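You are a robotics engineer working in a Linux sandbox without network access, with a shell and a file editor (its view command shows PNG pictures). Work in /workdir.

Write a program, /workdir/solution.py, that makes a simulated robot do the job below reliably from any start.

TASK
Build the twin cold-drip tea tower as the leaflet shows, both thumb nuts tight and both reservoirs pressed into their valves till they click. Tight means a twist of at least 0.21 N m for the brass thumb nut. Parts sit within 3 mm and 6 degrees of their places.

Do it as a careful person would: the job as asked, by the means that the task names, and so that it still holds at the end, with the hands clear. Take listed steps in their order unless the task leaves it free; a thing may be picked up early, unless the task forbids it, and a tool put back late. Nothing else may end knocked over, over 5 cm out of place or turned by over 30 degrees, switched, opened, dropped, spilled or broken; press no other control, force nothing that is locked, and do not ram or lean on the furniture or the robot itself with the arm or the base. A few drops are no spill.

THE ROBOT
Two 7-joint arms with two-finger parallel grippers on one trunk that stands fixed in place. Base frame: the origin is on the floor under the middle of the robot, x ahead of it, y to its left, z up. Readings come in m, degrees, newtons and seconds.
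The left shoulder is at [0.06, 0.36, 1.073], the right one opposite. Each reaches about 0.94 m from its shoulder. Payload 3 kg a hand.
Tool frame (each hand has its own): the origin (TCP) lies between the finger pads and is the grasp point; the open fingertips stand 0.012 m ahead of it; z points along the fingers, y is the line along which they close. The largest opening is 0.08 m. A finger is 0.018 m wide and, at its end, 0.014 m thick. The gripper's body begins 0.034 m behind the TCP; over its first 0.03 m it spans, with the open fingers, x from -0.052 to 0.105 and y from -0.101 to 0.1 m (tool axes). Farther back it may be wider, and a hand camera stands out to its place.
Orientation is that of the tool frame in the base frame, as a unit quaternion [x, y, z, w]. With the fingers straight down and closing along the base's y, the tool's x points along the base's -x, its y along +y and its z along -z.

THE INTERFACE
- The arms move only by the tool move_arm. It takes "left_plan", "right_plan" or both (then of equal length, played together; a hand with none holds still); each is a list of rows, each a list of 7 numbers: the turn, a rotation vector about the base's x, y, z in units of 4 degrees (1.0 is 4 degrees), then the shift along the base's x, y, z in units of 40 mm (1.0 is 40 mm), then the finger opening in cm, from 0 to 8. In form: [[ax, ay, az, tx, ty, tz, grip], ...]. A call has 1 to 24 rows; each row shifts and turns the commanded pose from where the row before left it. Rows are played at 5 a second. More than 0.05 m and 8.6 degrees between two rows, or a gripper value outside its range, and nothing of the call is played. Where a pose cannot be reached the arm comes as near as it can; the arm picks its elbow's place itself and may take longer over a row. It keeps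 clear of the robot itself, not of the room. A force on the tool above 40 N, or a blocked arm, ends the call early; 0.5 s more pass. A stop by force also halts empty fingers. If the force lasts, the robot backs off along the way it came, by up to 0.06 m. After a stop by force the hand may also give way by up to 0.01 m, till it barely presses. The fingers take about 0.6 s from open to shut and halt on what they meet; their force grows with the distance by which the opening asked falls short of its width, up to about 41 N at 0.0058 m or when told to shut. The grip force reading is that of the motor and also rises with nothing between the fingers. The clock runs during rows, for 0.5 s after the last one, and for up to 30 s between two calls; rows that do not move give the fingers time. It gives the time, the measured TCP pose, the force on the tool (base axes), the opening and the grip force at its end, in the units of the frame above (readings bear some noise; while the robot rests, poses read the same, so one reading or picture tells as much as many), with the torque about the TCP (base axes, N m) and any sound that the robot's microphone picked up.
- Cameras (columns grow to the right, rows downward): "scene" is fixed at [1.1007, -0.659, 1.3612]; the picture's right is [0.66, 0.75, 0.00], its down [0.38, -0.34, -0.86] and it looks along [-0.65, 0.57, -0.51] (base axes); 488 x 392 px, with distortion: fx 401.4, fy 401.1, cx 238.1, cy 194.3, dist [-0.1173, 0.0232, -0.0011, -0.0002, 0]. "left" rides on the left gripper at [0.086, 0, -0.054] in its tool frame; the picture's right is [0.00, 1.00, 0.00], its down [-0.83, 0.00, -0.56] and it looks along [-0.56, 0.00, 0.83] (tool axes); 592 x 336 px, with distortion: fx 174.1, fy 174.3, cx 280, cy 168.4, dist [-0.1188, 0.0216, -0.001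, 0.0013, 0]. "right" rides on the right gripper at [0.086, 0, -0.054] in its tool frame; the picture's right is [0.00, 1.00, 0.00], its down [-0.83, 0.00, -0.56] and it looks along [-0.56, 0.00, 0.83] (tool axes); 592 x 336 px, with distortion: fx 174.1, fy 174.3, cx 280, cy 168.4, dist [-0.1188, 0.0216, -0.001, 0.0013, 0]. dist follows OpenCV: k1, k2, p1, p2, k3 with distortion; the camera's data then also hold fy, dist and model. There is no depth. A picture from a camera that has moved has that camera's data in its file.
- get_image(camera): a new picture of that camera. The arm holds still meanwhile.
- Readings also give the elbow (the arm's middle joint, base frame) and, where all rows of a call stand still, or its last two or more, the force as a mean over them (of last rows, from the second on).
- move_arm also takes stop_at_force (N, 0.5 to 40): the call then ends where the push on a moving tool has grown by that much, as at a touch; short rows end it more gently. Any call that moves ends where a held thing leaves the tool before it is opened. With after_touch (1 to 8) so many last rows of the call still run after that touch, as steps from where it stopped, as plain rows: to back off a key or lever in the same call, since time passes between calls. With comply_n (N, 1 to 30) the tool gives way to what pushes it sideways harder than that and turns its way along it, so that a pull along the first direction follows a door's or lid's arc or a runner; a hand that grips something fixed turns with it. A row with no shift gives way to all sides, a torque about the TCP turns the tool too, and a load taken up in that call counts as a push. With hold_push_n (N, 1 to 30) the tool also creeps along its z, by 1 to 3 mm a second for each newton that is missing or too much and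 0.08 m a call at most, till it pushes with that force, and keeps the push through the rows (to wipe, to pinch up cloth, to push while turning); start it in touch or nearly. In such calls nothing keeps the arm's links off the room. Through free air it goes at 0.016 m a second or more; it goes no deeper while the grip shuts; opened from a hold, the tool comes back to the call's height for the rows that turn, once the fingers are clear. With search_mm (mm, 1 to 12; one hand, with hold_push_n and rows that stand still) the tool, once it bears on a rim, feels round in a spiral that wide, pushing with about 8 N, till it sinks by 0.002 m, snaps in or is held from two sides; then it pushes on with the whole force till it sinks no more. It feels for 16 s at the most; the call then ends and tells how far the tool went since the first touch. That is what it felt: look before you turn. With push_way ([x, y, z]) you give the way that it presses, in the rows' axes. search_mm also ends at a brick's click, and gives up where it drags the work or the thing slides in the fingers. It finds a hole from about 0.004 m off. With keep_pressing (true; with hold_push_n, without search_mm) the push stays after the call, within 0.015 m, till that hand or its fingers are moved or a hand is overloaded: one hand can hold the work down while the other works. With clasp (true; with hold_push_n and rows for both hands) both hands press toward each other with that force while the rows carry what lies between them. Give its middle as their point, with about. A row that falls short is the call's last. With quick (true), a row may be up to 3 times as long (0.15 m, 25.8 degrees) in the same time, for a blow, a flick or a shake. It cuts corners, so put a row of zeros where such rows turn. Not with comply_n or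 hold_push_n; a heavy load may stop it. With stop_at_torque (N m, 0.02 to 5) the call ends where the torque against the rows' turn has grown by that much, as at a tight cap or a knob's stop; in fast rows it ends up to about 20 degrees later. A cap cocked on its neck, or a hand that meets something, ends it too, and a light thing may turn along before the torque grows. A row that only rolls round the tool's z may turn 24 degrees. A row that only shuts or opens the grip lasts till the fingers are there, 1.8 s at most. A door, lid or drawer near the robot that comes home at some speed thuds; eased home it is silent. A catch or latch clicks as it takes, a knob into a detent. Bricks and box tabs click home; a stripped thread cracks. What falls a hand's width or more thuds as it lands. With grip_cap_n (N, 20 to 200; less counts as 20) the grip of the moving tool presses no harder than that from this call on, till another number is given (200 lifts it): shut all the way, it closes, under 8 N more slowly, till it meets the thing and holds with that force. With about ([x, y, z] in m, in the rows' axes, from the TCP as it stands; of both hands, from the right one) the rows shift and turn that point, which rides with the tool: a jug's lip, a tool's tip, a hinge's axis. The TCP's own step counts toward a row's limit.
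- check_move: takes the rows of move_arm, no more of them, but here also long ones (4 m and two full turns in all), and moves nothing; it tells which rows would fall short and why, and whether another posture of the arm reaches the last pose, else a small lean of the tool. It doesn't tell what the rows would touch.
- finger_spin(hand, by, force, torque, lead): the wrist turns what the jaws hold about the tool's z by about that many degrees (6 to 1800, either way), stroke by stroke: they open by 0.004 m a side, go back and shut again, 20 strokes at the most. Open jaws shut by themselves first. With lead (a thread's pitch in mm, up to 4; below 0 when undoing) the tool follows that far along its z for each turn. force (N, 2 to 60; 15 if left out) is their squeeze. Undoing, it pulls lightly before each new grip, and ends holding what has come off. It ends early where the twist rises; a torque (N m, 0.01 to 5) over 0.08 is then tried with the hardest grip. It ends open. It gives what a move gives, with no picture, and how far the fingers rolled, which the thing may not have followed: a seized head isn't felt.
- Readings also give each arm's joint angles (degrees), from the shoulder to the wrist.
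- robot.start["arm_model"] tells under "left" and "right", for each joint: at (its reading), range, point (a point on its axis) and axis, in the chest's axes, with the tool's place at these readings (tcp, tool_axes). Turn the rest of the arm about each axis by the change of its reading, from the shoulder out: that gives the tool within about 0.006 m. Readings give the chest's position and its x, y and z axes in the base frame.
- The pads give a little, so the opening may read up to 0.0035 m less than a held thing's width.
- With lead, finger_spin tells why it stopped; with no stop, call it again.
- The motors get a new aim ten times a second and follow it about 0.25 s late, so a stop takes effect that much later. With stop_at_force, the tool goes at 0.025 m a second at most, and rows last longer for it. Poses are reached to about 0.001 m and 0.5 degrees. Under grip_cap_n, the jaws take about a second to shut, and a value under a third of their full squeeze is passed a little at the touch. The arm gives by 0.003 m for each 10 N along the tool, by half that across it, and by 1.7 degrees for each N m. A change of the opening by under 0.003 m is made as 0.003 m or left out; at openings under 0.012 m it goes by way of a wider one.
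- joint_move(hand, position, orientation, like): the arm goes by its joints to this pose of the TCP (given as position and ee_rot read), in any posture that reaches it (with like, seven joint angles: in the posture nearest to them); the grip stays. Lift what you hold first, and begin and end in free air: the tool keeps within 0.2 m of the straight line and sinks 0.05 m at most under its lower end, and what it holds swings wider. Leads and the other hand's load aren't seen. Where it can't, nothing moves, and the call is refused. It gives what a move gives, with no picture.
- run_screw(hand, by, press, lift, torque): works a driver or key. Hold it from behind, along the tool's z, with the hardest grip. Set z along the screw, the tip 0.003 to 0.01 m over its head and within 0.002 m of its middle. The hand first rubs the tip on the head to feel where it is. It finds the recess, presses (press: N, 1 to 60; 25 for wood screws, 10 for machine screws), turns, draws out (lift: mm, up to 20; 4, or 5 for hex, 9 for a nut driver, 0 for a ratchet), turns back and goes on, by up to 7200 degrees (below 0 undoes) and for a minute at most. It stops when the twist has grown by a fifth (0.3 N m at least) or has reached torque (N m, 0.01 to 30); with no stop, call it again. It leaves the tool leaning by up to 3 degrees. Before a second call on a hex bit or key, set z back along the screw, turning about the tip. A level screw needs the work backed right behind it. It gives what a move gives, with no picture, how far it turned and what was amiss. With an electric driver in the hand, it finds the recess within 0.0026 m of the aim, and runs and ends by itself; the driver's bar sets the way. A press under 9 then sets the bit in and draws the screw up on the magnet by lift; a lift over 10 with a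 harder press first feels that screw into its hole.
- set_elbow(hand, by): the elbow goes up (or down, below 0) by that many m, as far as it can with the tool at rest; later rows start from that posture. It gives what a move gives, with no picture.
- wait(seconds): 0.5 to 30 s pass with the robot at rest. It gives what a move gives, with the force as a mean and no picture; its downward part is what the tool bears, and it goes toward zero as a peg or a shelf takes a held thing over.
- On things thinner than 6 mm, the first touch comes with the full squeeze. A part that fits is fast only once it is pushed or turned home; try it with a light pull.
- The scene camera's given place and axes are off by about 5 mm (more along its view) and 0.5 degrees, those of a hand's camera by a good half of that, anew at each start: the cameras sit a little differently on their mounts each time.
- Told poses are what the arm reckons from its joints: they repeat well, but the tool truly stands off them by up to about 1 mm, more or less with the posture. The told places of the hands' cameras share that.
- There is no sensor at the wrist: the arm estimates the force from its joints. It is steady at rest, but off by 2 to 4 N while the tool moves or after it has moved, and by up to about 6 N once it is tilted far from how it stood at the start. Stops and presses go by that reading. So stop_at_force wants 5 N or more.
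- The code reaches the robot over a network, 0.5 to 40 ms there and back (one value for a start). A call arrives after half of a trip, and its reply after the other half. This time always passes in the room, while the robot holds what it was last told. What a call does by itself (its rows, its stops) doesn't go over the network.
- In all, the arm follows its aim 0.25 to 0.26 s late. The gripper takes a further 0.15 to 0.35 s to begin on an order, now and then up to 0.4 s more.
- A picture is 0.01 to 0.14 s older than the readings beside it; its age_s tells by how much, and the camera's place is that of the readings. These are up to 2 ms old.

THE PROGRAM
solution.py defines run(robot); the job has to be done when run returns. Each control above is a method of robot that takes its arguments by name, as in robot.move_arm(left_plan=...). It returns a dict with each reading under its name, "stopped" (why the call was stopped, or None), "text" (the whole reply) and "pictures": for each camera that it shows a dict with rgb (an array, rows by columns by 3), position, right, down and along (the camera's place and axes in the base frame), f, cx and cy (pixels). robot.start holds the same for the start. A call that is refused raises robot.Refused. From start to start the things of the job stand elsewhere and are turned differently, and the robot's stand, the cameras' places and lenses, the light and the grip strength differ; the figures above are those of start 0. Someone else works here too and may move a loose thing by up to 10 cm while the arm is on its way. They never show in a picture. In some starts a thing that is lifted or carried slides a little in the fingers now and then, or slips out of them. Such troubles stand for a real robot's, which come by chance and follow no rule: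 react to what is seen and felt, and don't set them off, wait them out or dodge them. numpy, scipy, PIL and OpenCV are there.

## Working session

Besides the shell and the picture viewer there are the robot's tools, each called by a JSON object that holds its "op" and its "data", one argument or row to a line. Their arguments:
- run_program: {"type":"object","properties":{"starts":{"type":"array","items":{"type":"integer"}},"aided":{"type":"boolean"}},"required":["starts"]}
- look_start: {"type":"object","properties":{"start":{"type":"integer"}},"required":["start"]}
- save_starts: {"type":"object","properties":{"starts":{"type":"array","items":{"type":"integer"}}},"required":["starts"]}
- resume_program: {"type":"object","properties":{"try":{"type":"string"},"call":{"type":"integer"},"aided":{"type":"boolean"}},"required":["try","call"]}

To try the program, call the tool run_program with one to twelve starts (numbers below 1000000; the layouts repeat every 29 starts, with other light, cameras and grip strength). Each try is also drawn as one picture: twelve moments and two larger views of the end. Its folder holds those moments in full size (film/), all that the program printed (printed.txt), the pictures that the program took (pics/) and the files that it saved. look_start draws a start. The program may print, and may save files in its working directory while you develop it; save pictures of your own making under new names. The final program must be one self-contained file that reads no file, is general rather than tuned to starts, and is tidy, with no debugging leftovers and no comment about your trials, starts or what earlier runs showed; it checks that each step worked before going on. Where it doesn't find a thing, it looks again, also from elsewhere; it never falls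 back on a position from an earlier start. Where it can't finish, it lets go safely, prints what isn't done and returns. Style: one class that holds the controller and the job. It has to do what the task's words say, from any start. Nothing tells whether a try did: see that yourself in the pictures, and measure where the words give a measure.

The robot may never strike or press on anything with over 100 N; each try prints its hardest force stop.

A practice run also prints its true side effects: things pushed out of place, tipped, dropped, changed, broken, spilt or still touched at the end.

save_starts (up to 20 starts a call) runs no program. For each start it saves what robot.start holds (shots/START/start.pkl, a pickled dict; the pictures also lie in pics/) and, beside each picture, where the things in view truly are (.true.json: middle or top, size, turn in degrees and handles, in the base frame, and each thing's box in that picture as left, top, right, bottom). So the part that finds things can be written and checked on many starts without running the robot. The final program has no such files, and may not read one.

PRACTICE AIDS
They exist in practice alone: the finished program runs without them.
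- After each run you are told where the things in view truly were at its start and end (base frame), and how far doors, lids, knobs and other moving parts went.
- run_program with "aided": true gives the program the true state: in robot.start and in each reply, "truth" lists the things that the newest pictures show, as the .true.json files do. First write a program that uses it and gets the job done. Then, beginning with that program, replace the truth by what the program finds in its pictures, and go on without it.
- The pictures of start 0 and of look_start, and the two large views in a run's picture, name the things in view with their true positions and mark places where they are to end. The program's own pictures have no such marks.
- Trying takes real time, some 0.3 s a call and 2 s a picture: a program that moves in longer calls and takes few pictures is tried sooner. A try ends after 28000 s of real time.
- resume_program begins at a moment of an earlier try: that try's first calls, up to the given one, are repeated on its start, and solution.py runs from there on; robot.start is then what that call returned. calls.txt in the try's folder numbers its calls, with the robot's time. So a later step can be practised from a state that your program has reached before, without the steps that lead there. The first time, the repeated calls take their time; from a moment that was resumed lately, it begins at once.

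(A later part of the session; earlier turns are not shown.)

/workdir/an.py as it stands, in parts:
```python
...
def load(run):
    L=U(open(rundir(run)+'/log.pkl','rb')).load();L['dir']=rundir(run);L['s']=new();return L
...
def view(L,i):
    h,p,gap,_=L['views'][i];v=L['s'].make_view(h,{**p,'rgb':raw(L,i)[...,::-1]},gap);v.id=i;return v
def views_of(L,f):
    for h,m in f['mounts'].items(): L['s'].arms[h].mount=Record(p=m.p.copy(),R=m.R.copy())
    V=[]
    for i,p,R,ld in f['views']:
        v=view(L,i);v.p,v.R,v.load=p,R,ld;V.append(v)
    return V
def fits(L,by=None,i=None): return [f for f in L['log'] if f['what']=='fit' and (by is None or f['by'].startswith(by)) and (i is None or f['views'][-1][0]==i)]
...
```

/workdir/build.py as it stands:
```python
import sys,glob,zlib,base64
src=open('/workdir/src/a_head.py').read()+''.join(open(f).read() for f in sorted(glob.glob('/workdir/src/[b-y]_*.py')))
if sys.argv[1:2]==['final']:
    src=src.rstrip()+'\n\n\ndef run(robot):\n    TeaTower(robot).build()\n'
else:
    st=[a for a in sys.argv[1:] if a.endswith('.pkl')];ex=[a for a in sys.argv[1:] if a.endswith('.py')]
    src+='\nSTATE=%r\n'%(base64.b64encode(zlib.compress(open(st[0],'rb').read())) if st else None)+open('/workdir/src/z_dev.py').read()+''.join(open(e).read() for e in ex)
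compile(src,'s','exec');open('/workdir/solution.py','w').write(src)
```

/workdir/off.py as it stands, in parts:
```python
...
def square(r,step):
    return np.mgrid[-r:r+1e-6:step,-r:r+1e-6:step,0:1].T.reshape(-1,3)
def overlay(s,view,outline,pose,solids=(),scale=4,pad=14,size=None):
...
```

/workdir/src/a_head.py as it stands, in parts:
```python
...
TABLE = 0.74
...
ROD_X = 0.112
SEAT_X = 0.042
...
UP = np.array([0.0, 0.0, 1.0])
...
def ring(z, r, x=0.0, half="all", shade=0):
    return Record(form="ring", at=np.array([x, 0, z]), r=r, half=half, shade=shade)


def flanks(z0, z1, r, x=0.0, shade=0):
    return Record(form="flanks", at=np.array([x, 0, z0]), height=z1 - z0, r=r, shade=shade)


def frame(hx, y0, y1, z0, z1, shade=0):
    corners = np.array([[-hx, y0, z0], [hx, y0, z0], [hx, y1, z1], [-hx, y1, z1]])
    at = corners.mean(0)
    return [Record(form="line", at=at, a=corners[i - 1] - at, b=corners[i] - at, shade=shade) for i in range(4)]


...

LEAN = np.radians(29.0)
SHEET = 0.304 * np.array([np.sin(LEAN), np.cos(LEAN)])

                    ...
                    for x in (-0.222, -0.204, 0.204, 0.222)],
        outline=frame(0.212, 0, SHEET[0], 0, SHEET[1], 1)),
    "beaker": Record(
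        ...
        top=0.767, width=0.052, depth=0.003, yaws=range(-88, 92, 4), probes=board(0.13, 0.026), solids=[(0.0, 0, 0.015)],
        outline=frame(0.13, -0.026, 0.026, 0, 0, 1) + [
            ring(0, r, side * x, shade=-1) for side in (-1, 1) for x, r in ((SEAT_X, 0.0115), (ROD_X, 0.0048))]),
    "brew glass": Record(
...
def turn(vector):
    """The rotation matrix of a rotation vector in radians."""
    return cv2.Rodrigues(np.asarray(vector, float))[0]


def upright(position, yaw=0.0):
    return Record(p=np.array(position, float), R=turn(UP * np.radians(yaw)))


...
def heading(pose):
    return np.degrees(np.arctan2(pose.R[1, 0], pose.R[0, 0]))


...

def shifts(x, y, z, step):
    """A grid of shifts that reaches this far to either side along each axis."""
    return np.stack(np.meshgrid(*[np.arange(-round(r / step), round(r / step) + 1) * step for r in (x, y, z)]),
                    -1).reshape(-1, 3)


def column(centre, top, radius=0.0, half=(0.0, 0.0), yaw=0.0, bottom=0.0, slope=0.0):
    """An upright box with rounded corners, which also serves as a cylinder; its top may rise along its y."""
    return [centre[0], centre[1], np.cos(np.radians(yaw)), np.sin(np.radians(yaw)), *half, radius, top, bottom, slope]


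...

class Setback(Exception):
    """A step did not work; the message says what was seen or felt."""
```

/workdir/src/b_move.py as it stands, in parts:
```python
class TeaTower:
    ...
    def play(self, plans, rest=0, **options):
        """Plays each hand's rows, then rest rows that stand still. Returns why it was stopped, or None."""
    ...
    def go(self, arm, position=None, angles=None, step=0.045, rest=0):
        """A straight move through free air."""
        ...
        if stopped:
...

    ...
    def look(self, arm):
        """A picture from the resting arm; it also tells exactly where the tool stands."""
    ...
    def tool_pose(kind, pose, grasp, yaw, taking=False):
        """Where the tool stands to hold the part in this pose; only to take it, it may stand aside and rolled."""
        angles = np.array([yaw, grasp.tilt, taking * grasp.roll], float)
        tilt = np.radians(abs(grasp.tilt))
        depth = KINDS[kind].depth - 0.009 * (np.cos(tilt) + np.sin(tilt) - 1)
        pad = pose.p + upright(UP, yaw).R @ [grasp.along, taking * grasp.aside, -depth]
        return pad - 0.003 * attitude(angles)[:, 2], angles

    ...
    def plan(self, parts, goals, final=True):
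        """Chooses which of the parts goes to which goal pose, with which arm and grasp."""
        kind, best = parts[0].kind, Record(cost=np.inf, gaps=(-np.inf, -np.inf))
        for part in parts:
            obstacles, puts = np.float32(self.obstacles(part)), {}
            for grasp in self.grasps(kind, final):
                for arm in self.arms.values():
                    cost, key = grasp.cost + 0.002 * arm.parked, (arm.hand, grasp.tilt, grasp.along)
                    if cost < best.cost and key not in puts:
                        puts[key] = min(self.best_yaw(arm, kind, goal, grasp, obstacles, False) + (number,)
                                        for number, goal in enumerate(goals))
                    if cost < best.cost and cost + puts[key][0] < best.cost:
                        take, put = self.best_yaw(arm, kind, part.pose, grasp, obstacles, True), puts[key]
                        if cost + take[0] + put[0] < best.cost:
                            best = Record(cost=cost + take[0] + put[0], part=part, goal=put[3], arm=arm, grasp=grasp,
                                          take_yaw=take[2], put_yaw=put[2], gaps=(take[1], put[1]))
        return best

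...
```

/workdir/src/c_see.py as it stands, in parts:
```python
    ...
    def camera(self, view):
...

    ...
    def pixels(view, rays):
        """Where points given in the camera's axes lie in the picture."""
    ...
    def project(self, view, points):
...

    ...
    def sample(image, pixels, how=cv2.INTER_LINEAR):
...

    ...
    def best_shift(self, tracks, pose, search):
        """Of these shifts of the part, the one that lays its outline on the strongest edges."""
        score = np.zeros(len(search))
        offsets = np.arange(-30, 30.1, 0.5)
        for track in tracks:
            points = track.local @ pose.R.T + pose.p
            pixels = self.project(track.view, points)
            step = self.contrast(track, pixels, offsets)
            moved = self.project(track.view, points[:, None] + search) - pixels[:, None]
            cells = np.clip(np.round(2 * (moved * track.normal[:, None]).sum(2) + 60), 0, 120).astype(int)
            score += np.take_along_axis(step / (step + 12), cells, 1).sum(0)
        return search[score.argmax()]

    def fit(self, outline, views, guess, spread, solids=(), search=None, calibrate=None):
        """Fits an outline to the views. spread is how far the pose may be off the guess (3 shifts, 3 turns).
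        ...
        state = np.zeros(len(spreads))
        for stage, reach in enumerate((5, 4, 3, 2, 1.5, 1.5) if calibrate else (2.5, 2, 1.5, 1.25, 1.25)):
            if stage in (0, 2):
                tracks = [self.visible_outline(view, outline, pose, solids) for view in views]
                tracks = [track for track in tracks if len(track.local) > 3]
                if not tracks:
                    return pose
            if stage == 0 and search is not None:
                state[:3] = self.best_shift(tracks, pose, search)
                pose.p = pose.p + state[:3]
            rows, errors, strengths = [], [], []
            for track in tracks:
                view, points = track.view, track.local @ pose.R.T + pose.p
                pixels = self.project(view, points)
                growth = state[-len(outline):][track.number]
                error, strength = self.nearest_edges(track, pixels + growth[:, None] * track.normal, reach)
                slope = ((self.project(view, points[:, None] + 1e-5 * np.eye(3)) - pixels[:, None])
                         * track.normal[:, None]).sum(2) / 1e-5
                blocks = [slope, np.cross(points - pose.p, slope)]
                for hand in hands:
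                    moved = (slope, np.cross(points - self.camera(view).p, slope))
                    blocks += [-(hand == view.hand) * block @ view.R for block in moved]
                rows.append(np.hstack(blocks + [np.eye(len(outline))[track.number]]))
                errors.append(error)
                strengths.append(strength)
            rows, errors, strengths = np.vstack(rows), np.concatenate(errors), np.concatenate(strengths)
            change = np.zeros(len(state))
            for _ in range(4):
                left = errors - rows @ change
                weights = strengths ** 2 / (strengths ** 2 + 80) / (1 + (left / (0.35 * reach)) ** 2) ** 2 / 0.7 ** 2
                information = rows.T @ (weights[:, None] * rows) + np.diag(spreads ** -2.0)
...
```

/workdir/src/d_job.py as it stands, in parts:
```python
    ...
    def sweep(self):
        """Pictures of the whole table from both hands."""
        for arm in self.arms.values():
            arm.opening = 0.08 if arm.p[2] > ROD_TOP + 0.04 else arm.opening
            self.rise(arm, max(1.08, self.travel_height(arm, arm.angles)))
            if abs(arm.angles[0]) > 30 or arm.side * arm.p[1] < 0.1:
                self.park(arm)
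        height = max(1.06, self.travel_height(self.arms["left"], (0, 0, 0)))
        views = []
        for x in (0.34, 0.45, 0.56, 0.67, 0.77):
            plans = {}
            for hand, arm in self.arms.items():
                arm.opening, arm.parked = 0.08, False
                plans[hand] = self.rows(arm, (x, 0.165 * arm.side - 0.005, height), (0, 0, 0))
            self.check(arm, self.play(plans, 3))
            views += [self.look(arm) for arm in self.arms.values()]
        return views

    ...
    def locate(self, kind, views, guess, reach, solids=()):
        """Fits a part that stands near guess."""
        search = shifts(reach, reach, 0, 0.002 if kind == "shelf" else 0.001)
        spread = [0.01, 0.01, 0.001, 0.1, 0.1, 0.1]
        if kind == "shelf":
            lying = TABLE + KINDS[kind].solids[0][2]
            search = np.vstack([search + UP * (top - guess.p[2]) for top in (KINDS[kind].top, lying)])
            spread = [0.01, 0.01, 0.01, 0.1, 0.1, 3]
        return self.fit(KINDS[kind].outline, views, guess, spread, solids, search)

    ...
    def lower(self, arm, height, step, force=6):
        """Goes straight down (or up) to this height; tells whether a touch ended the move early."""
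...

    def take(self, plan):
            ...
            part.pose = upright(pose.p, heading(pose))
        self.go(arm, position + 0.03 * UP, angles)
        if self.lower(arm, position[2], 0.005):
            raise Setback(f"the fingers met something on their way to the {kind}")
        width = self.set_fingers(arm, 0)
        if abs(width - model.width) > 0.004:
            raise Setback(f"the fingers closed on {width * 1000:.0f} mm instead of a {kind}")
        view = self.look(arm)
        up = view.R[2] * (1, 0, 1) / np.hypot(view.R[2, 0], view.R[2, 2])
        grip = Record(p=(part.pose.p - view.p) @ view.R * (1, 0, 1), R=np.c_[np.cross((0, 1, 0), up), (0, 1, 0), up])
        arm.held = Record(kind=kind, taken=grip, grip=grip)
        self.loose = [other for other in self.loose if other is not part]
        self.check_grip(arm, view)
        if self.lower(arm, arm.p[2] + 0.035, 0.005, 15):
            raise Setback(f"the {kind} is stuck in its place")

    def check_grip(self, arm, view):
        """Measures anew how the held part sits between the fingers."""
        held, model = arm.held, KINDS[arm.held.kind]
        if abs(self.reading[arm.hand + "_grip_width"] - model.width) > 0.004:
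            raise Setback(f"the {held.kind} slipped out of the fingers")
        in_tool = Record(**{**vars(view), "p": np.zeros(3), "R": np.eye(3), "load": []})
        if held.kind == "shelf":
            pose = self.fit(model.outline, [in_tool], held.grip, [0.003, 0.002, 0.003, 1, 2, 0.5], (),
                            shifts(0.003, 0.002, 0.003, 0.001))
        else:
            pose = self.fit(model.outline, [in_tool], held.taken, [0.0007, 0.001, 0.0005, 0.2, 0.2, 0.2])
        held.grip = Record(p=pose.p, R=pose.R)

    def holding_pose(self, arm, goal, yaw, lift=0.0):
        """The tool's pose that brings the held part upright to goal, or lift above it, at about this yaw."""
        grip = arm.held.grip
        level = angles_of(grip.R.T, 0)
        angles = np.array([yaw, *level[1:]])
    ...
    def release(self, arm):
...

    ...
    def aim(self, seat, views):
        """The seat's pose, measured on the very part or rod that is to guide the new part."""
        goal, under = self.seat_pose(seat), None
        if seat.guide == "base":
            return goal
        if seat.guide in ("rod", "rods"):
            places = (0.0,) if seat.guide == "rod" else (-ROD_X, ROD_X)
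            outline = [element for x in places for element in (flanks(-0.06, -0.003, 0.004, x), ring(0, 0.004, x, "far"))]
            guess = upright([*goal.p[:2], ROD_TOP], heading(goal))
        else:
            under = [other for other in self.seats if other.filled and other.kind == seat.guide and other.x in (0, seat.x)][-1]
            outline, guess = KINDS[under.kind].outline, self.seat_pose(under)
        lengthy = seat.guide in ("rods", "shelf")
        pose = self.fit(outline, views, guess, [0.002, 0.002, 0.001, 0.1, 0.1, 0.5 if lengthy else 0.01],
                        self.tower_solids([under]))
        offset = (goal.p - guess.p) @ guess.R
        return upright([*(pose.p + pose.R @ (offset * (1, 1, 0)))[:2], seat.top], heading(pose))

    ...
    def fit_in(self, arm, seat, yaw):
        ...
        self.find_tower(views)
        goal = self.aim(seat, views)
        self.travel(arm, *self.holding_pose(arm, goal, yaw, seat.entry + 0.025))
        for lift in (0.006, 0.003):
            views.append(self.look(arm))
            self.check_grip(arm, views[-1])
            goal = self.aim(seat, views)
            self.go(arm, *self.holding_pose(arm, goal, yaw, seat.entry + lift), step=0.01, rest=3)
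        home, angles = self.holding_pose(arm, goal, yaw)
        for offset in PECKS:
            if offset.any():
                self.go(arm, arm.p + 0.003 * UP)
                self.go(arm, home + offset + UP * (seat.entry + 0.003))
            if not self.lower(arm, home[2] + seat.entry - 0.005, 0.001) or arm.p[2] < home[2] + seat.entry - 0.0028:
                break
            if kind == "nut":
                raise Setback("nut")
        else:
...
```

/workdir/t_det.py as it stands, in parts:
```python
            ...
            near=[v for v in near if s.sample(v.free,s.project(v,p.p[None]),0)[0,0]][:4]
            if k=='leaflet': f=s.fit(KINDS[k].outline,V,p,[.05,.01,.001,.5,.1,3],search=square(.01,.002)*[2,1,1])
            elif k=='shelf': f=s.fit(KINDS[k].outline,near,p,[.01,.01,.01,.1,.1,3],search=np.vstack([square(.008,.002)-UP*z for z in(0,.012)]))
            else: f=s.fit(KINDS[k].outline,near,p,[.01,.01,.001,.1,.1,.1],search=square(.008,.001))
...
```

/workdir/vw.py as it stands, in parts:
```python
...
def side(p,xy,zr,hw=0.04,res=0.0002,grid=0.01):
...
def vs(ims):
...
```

```bash
cd /workdir; cat > /tmp/a.py <<'E'
import sys; sys.path.insert(0,'/workdir')
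from an import *
from scipy.optimize import minimize
L=load('012');s=L['s']
f=fits(L,None,120)[0];views_of(L,f)
V=[view(L,i) for i in (7,10,13,98,118,120,128)]
def warp(v,q,u,w):
    y0,yaw,lean=q;R=upright(UP,yaw).R;a=np.radians(lean)
    X=np.array([.552,y0/1e3,TABLE])+u[None,:,None]*R[:,0]+w[:,None,None]*(R[:,1]*np.sin(a)+UP*np.cos(a))
    px=s.project(v,X);return s.sample(v.image,px),s.sample(v.free,px,0)
def cost(q,sg):
    I=[warp(v,q,np.arange(-.15,.15,.001),np.arange(.01,.15,.001)) for v in V];c=0
    G=[]
    for im,m in I:
        g=np.log(im.mean(2)+5);G.append(cv2.GaussianBlur(g,(0,0),sg)-cv2.GaussianBlur(g,(0,0),8))
    for i in range(len(I)):
        for j in range(i):
            m=(I[i][1]>0)&(I[j][1]>0)
            if m.sum()>2000: c-=np.corrcoef(G[i][m],G[j][m])[0,1]
    return c
q=[295,-2,29]
for sg in (3,1): r=minimize(cost,q,args=(sg,),method='Nelder-Mead',options=dict(initial_simplex=np.r_[[q],q+np.diag([4,1,2])]));q=r.x;print(q,r.fun)
ims=[]
for k in (1,4,5):
    im=warp(V[k],q,np.arange(-.24,.24,.0005),np.arange(.32 if k==1 else .06,-.04,-.0005))[0][...,::-1].astype(np.uint8).copy();cv2.line(im,(0,im.shape[0]-80),(960,im.shape[0]-80),(0,255,0));ims.append(im)
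cv2.imwrite('v/a.png',vs(ims))
f=fits(L,'survey')[0];print(f['result'].p,f['guess'].p,heading(f['result']))
E
python /tmp/a.py
```

```text
[291.64  -1.46  28.79] -11.762565429239114
[289.08  -2.15  29.89] -13.260204678019143
[0.55 0.29 0.74] [0.55 0.3  0.74] -1.9776254564310949
```

View /workdir/v/a.png

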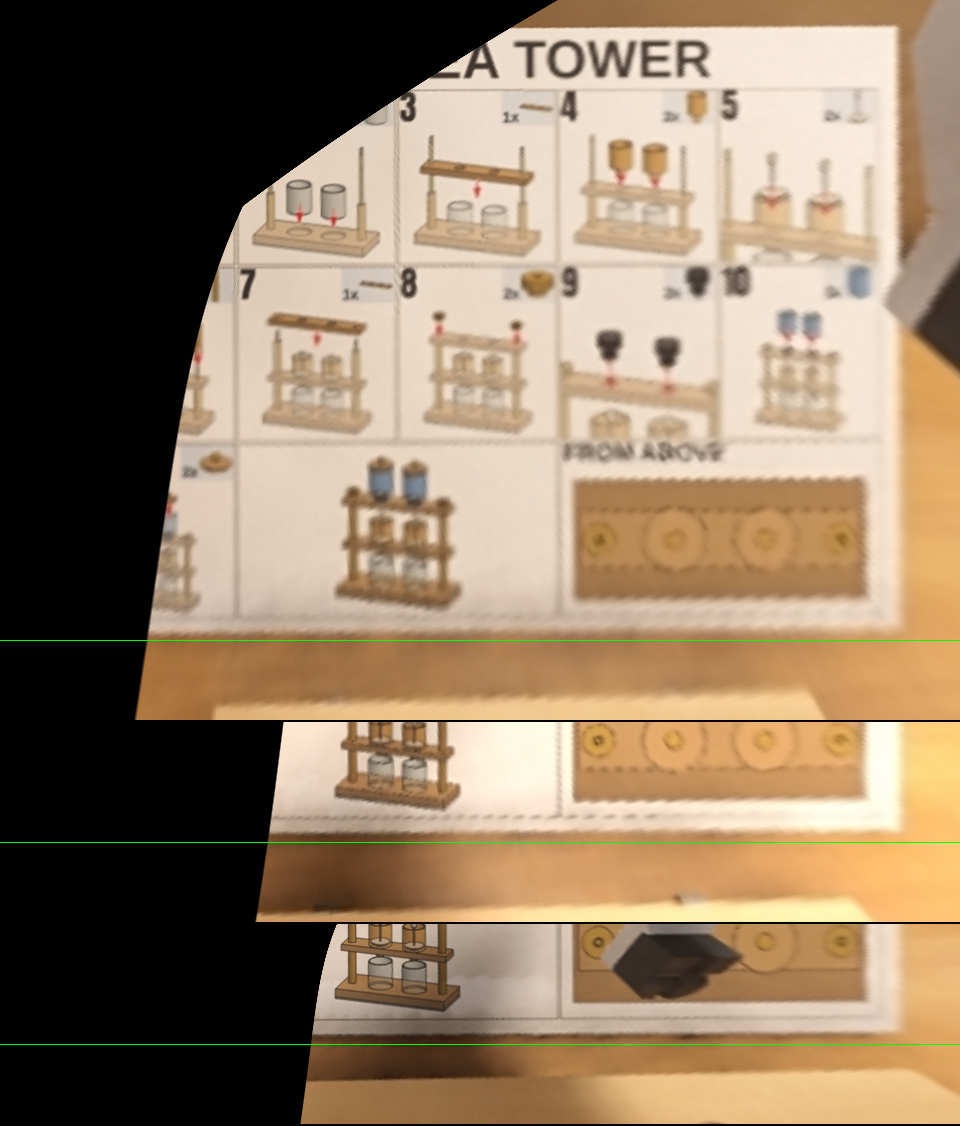

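```bash
cd /workdir; python - <<'E'
a=open('src/a_head.py').read()
a=a.replace('''LEAN = np.radians(29.0)
SHEET = 0.304 * np.array([np.sin(LEAN), np.cos(LEAN)])''','''SHEET = 0.307 * np.array([np.sin(np.radians(30)), np.cos(np.radians(30))])''')
a=a.replace('outline=frame(0.212, 0, SHEET[0], 0, SHEET[1], 1))','outline=frame(0.212, 0.0025, SHEET[0], 0.0043, SHEET[1], 1))')
a=a.replace('''frame(0.13, -0.026, 0.026, 0, 0, 1) + [
            ring(0, r, side * x, shade=-1) for side in (-1, 1) for x, r in ((SEAT_X, 0.0115), (ROD_X, 0.0048))])''','''frame(0.13, -0.026, 0.026, 0, 0) + [
            ring(0, r, side * x) for side in (-1, 1) for x, r in ((SEAT_X, 0.0119), (ROD_X, 0.0046))])''')
old=a[a.index('PECKS ='):a.index('class Setback')]
a=a.replace('\n'+old,'\n\n')
old=a[a.index('def shifts'):a.index('def column')]
a=a.replace(old,'''def shifts(x, y, z, step, tilt=0):
    """A grid of shifts, and of turns about y by whole degrees, that reaches this far to either side."""
    ranges = [np.arange(-round(r / step), round(r / step) + 1) * step for r in (x, y, z)]
    return np.stack(np.meshgrid(*ranges, [0], np.radians(np.arange(-tilt, tilt + 1)), [0]), -1).reshape(-1, 6)


''')
open('src/a_head.py','w').write(a)
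c=open('src/c_see.py').read()
c=c.replace('''            moved = self.project(track.view, points[:, None] + search) - pixels[:, None]
''','''            shifted = points[:, None] + search[:, :3] + np.cross(search[:, 3:], (points - pose.p)[:, None])
            moved = self.project(track.view, shifted) - pixels[:, None]
''').replace('moved = self.project(track.view, shifted)','travel = self.project(track.view, shifted)').replace('(moved * track.normal','(travel * track.normal')
c=c.replace('''                    moved = (slope, np.cross(points - self.camera(view).p, slope))
                    blocks += [-(hand == view.hand) * block @ view.R for block in moved]''','''                    blocks += [-(hand == view.hand) * block @ view.R
                               for block in (slope, np.cross(points - self.camera(view).p, slope))]''')
c=c.replace('''                state[:3] = self.best_shift(tracks, pose, search)
                pose.p = pose.p + state[:3]
''','''                state[:6] = self.best_shift(tracks, pose, search)
                pose.p, pose.R = pose.p + state[:3], turn(state[3:6]) @ pose.R
''')
open('src/c_see.py','w').write(c)
b=open('src/b_move.py').read()
b=b.replace('taking * grasp.roll','grasp.roll').replace('only to take it, it may stand aside and rolled','only to take it, it may stand aside').replace('(arm.hand, grasp.tilt, grasp.along)','(arm.hand, grasp.tilt, grasp.along, grasp.roll)')
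open('src/b_move.py','w').write(b)
d=open('src/d_job.py').read()
d=d.replace('search + UP * (top - guess.p[2]) for','search + np.eye(6)[2] * (top - guess.p[2]) for')
old=d[d.index('        up = view.R[2] * (1, 0, 1)'):d.index('        arm.held = Record(kind=kind, taken')]
d=d.replace(old,'''        grip = Record(p=(part.pose.p - view.p) @ view.R * (1, 0, 1), R=view.R.T @ upright(UP, arm.angles[0]).R)
''')
old=d[d.index('        if held.kind == "shelf":\n            pose = self.fit'):d.index('        held.grip = Record(p=pose.p, R=pose.R)')]
d=d.replace(old,'''        pose = self.fit(model.outline, [in_tool], held.taken, [0.0007, 0.001, 0.0005, 0.2, 0.2, 0.2])
        sideways = 0.002 if held.kind == "shelf" else 0
        slid = self.fit(model.outline, [in_tool], held.grip, [0.005, 0.001 + sideways, 0.005, 0.2 + 1000 * sideways, 8, 0.2 + 400 * sideways],
                        (), shifts(0.003, sideways, 0.005, 0.001, 8))
        if slid.support > (1.0 if held.kind == "shelf" else 1.25) * pose.support:
            held.taken = pose = slid
''')
d=d.replace('ring(0, 0.004, x, "far"))]','ring(0, 0.003, x, "far"))]').replace('flanks(-0.06, -0.003, 0.004, x)','flanks(-0.06, -0.002, 0.0039, x)')
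old=d[d.index('        home, angles = self.holding_pose(arm, goal, yaw)\n        for offset'):d.index('        self.look(arm)\n        self.release(arm)')]
d=d.replace(old,'''        for attempt in range(5):
            home = self.holding_pose(arm, goal, yaw)[0][2]
            touched = self.lower(arm, max(arm.p[2] - 0.024, home - 0.008), 0.001)
            if kind in ("nut", "reservoir"):
                raise Setback("nut")
            if not touched and arm.p[2] > home + 0.016:
                touched = self.lower(arm, home + 0.006, 0.004, 8)
            if not touched and not self.lower(arm, home - 0.008, 0.001):
                raise Setback(f"the {kind} found no seat")
            print("   home %.1f touch %.1f" % (home * 1000, arm.p[2] * 1000))
            if arm.p[2] < home + 0.0025:
                break
            self.play({arm.hand: []}, 2, hold_push_n=7, search_mm=3, push_way=[0, 0, -1])
            self.check_grip(arm, self.look(arm))
            position, angles = self.holding_pose(arm, goal, yaw)
            self.go(arm, [*position[:2], arm.p[2] + 0.001], angles)
        else:
            raise Setback(f"the {kind} does not go in")
''')
open('src/d_job.py','w').write(d)
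t=open('off.py').read()
t=t.replace("return np.mgrid[-r:r+1e-6:step,-r:r+1e-6:step,0:1].T.reshape(-1,3)","return shifts(r,r,0,step)");open('off.py','w').write(t)
t=open('t_det.py').read()
t=t.replace("*[2,1,1]","*[2,1,1,1,1,1]").replace("-UP*z for","-np.eye(6)[2]*z for");open('t_det.py','w').write(t)
E
python build.py runs/012_start0/state_093.pkl
```

```text
(no output)
```

{"op": "resume_program", "data": {
  "try": "012_start0",
  "call": 93,
  "aided": true
}}

```text
start 0: the program ran to its end; ended at 574 s after 288 calls; force stops 0; side effects: tower nut is still touched; picture: runs/016_start0/film.png
truly, at the start (base frame, m): tower base middle [0.512, -0.06, 0.865], turned 2.0 degrees; tower shelf middle [0.553, 0.146, 0.759], turned -1.0 degrees; glass beaker middle [0.308, -0.19, 0.773], turned 11.0 degrees; amber brew glass middle [0.53, 0.05, 0.791], turned 2.0 degrees; white filter middle [0.386, -0.223, 0.772], turned -7.0 degrees; brass spacer middle [0.689, -0.034, 0.786], turned 0.0 degrees; black drip valve middle [0.44, 0.048, 0.77], turned 2.0 degrees; wooden lid middle [0.333, 0.064, 0.754], turned -79.0 degrees; tower shelf middle [0.555, 0.232, 0.759], turned -1.0 degrees; glass beaker middle [0.673, -0.205, 0.773], turned -126.0 degrees; amber brew glass middle [0.623, 0.05, 0.791], turned -3.0 degrees; white filter middle [0.836, -0.026, 0.772], turned 119.0 degrees; brass spacer middle [0.783, -0.106, 0.786], turned -17.0 degrees; black drip valve middle [0.713, 0.046, 0.77], turned -3.0 degrees; wooden lid middle [0.371, 0.205, 0.754], turned -9.0 degrees; brass thumb nut middle [0.475, -0.206, 0.748], turned 32.0 degrees
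truly, at the end (base frame, m): tower base middle [0.512, -0.06, 0.865], turned 2.0 degrees; tower shelf middle [0.513, -0.06, 0.966], turned 1.0 degrees; glass beaker middle [0.471, -0.062, 0.794], turned 2.0 degrees; amber brew glass middle [0.47, -0.062, 0.882], turned 44.0 degrees; white filter middle [0.47, -0.063, 0.904], turned 4.0 degrees; brass spacer middle [0.624, -0.058, 0.913], turned 105.0 degrees; black drip valve middle [0.441, 0.048, 0.77], turned 2.0 degrees; wooden lid middle [0.333, 0.064, 0.754], turned -79.0 degrees; tower shelf middle [0.512, -0.06, 0.859], turned -178.0 degrees; glass beaker middle [0.554, -0.059, 0.794], turned 176.0 degrees; amber brew glass middle [0.553, -0.058, 0.882], turned 27.0 degrees; white filter middle [0.553, -0.057, 0.904], turned 138.0 degrees; brass spacer middle [0.4, -0.063, 0.913], turned 14.0 degrees; black drip valve middle [0.713, 0.046, 0.77], turned -3.0 degrees; wooden lid middle [0.371, 0.205, 0.754], turned -9.0 degrees; brass thumb nut middle [0.4, -0.064, 0.991], turned 42.0 degrees
] [-0.  0. -0.] q0.77 n134
   lower #366 785.9->755.9 at 756.5  F [-1.5, -1.6, 0.4] M [0.06, -0.19, -0.05]
   fingers 0.0 -> 28.8 gf 41.5
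   check_grip   #368 p [ 0.1  0.3 -1. ] d [-0.5  0.3 -0.3] [ 0.02  0.01 -0.  ] q0.60 n56
   check_grip   #368 p [-2.3  0.2  0.4] d [-2.8  0.2  1.1] [ 0.02  0.05 -0.  ] q0.83 n77
   lower #369 756.3->791.3 at 791.2  F [-2.3, -1.2, -0.8] M [0.05, -0.31, -0.09]
 FIT #369 nut -0.112
   check_grip   #374 p [-2.3  0.2  0.4] d [-0.1  0.   0.1] [ 0.01 -0.   -0.  ] q0.80 n75
   check_grip   #374 p [-3.   0.2  0.9] d [-0.7 -0.   0.5] [ 0.01 -0.38 -0.  ] q0.79 n74
   find_tower   #374 p [514.2 -59.2 767.2] d [ 0.7 -0.9  1.2] [-0.03  0.01 -0.06] q0.79 n566
   aim          #374 p [401.9 -62.3 990.4] d [-0.3 -0.4  0.4] [ 0. -0.  0.] q0.73 n24
   check_grip   #377 p [-2.3  0.2  0.5] d [-0.   0.1  0.1] [ 0.02 -0.01 -0.  ] q0.87 n82
   check_grip   #377 p [-2.9  0.2  0.9] d [-0.6 -0.   0.4] [ 0.02 -0.37  0.  ] q0.87 n82
   aim          #377 p [401.9 -62.4 990.5] d [-0.3 -0.5  0.5] [ 0. -0.  0.] q0.61 n31
   check_grip   #379 p [-2.3  0.2  0.5] d [-0.1  0.   0.1] [ 0.03 -0.01 -0.  ] q0.90 n85
   check_grip   #379 p [-3.   0.2  0.9] d [-0.7 -0.   0.5] [ 0.02 -0.5   0.  ] q0.89 n84
   aim          #379 p [401.9 -62.4 990.5] d [-0.3 -0.5  0.5] [ 0. -0.  0.] q0.58 n38
   lower #381 1010.4->986.4 at 998.6 TOUCH F [-0.4, 0.4, 0.3] M [-0.01, -0.12, -0.07]
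Traceback (most recent call last):
  File "solution.py", line 1122, in run
    d.build()
    ~~~~~~~^^
  File "solution.py", line 1047, in build
    self.do_step(min(seat.step for seat in self.seats if not seat.filled))
    ~~~~~~~~~~~~^^^^^^^^^^^^^^^^^^^^^^^^^^^^^^^^^^^^^^^^^^^^^^^^^^^^^^^^^^
  File "solution.py", line 1109, in do_step
    s.snap(('step',step));return super().do_step(step)
                                 ~~~~~~~~~~~~~~~^^^^^^
  File "solution.py", line 1041, in do_step
    self.fit_in(plan.arm, seats[plan.goal], plan.put_yaw)
    ~~~~~~~~~~~^^^^^^^^^^^^^^^^^^^^^^^^^^^^^^^^^^^^^^^^^^
  File "solution.py", line 1114, in fit_in
    s.snap(('fit_in',arm.hand,[i for i,x in enumerate(s.seats) if x is seat][0],yaw));print(' FIT #%d'%s.robot.n,seat.kind,seat.x);return super().fit_in(arm,seat,yaw)
                                                                                                                                          ~~~~~~~~~~~~~~^^^^^^^^^^^^^^
  File "solution.py", line 1005, in fit_in
    raise Setback("nut")
<run_path>.Setback: nut
END #381 t574 real1029 filled 10
```

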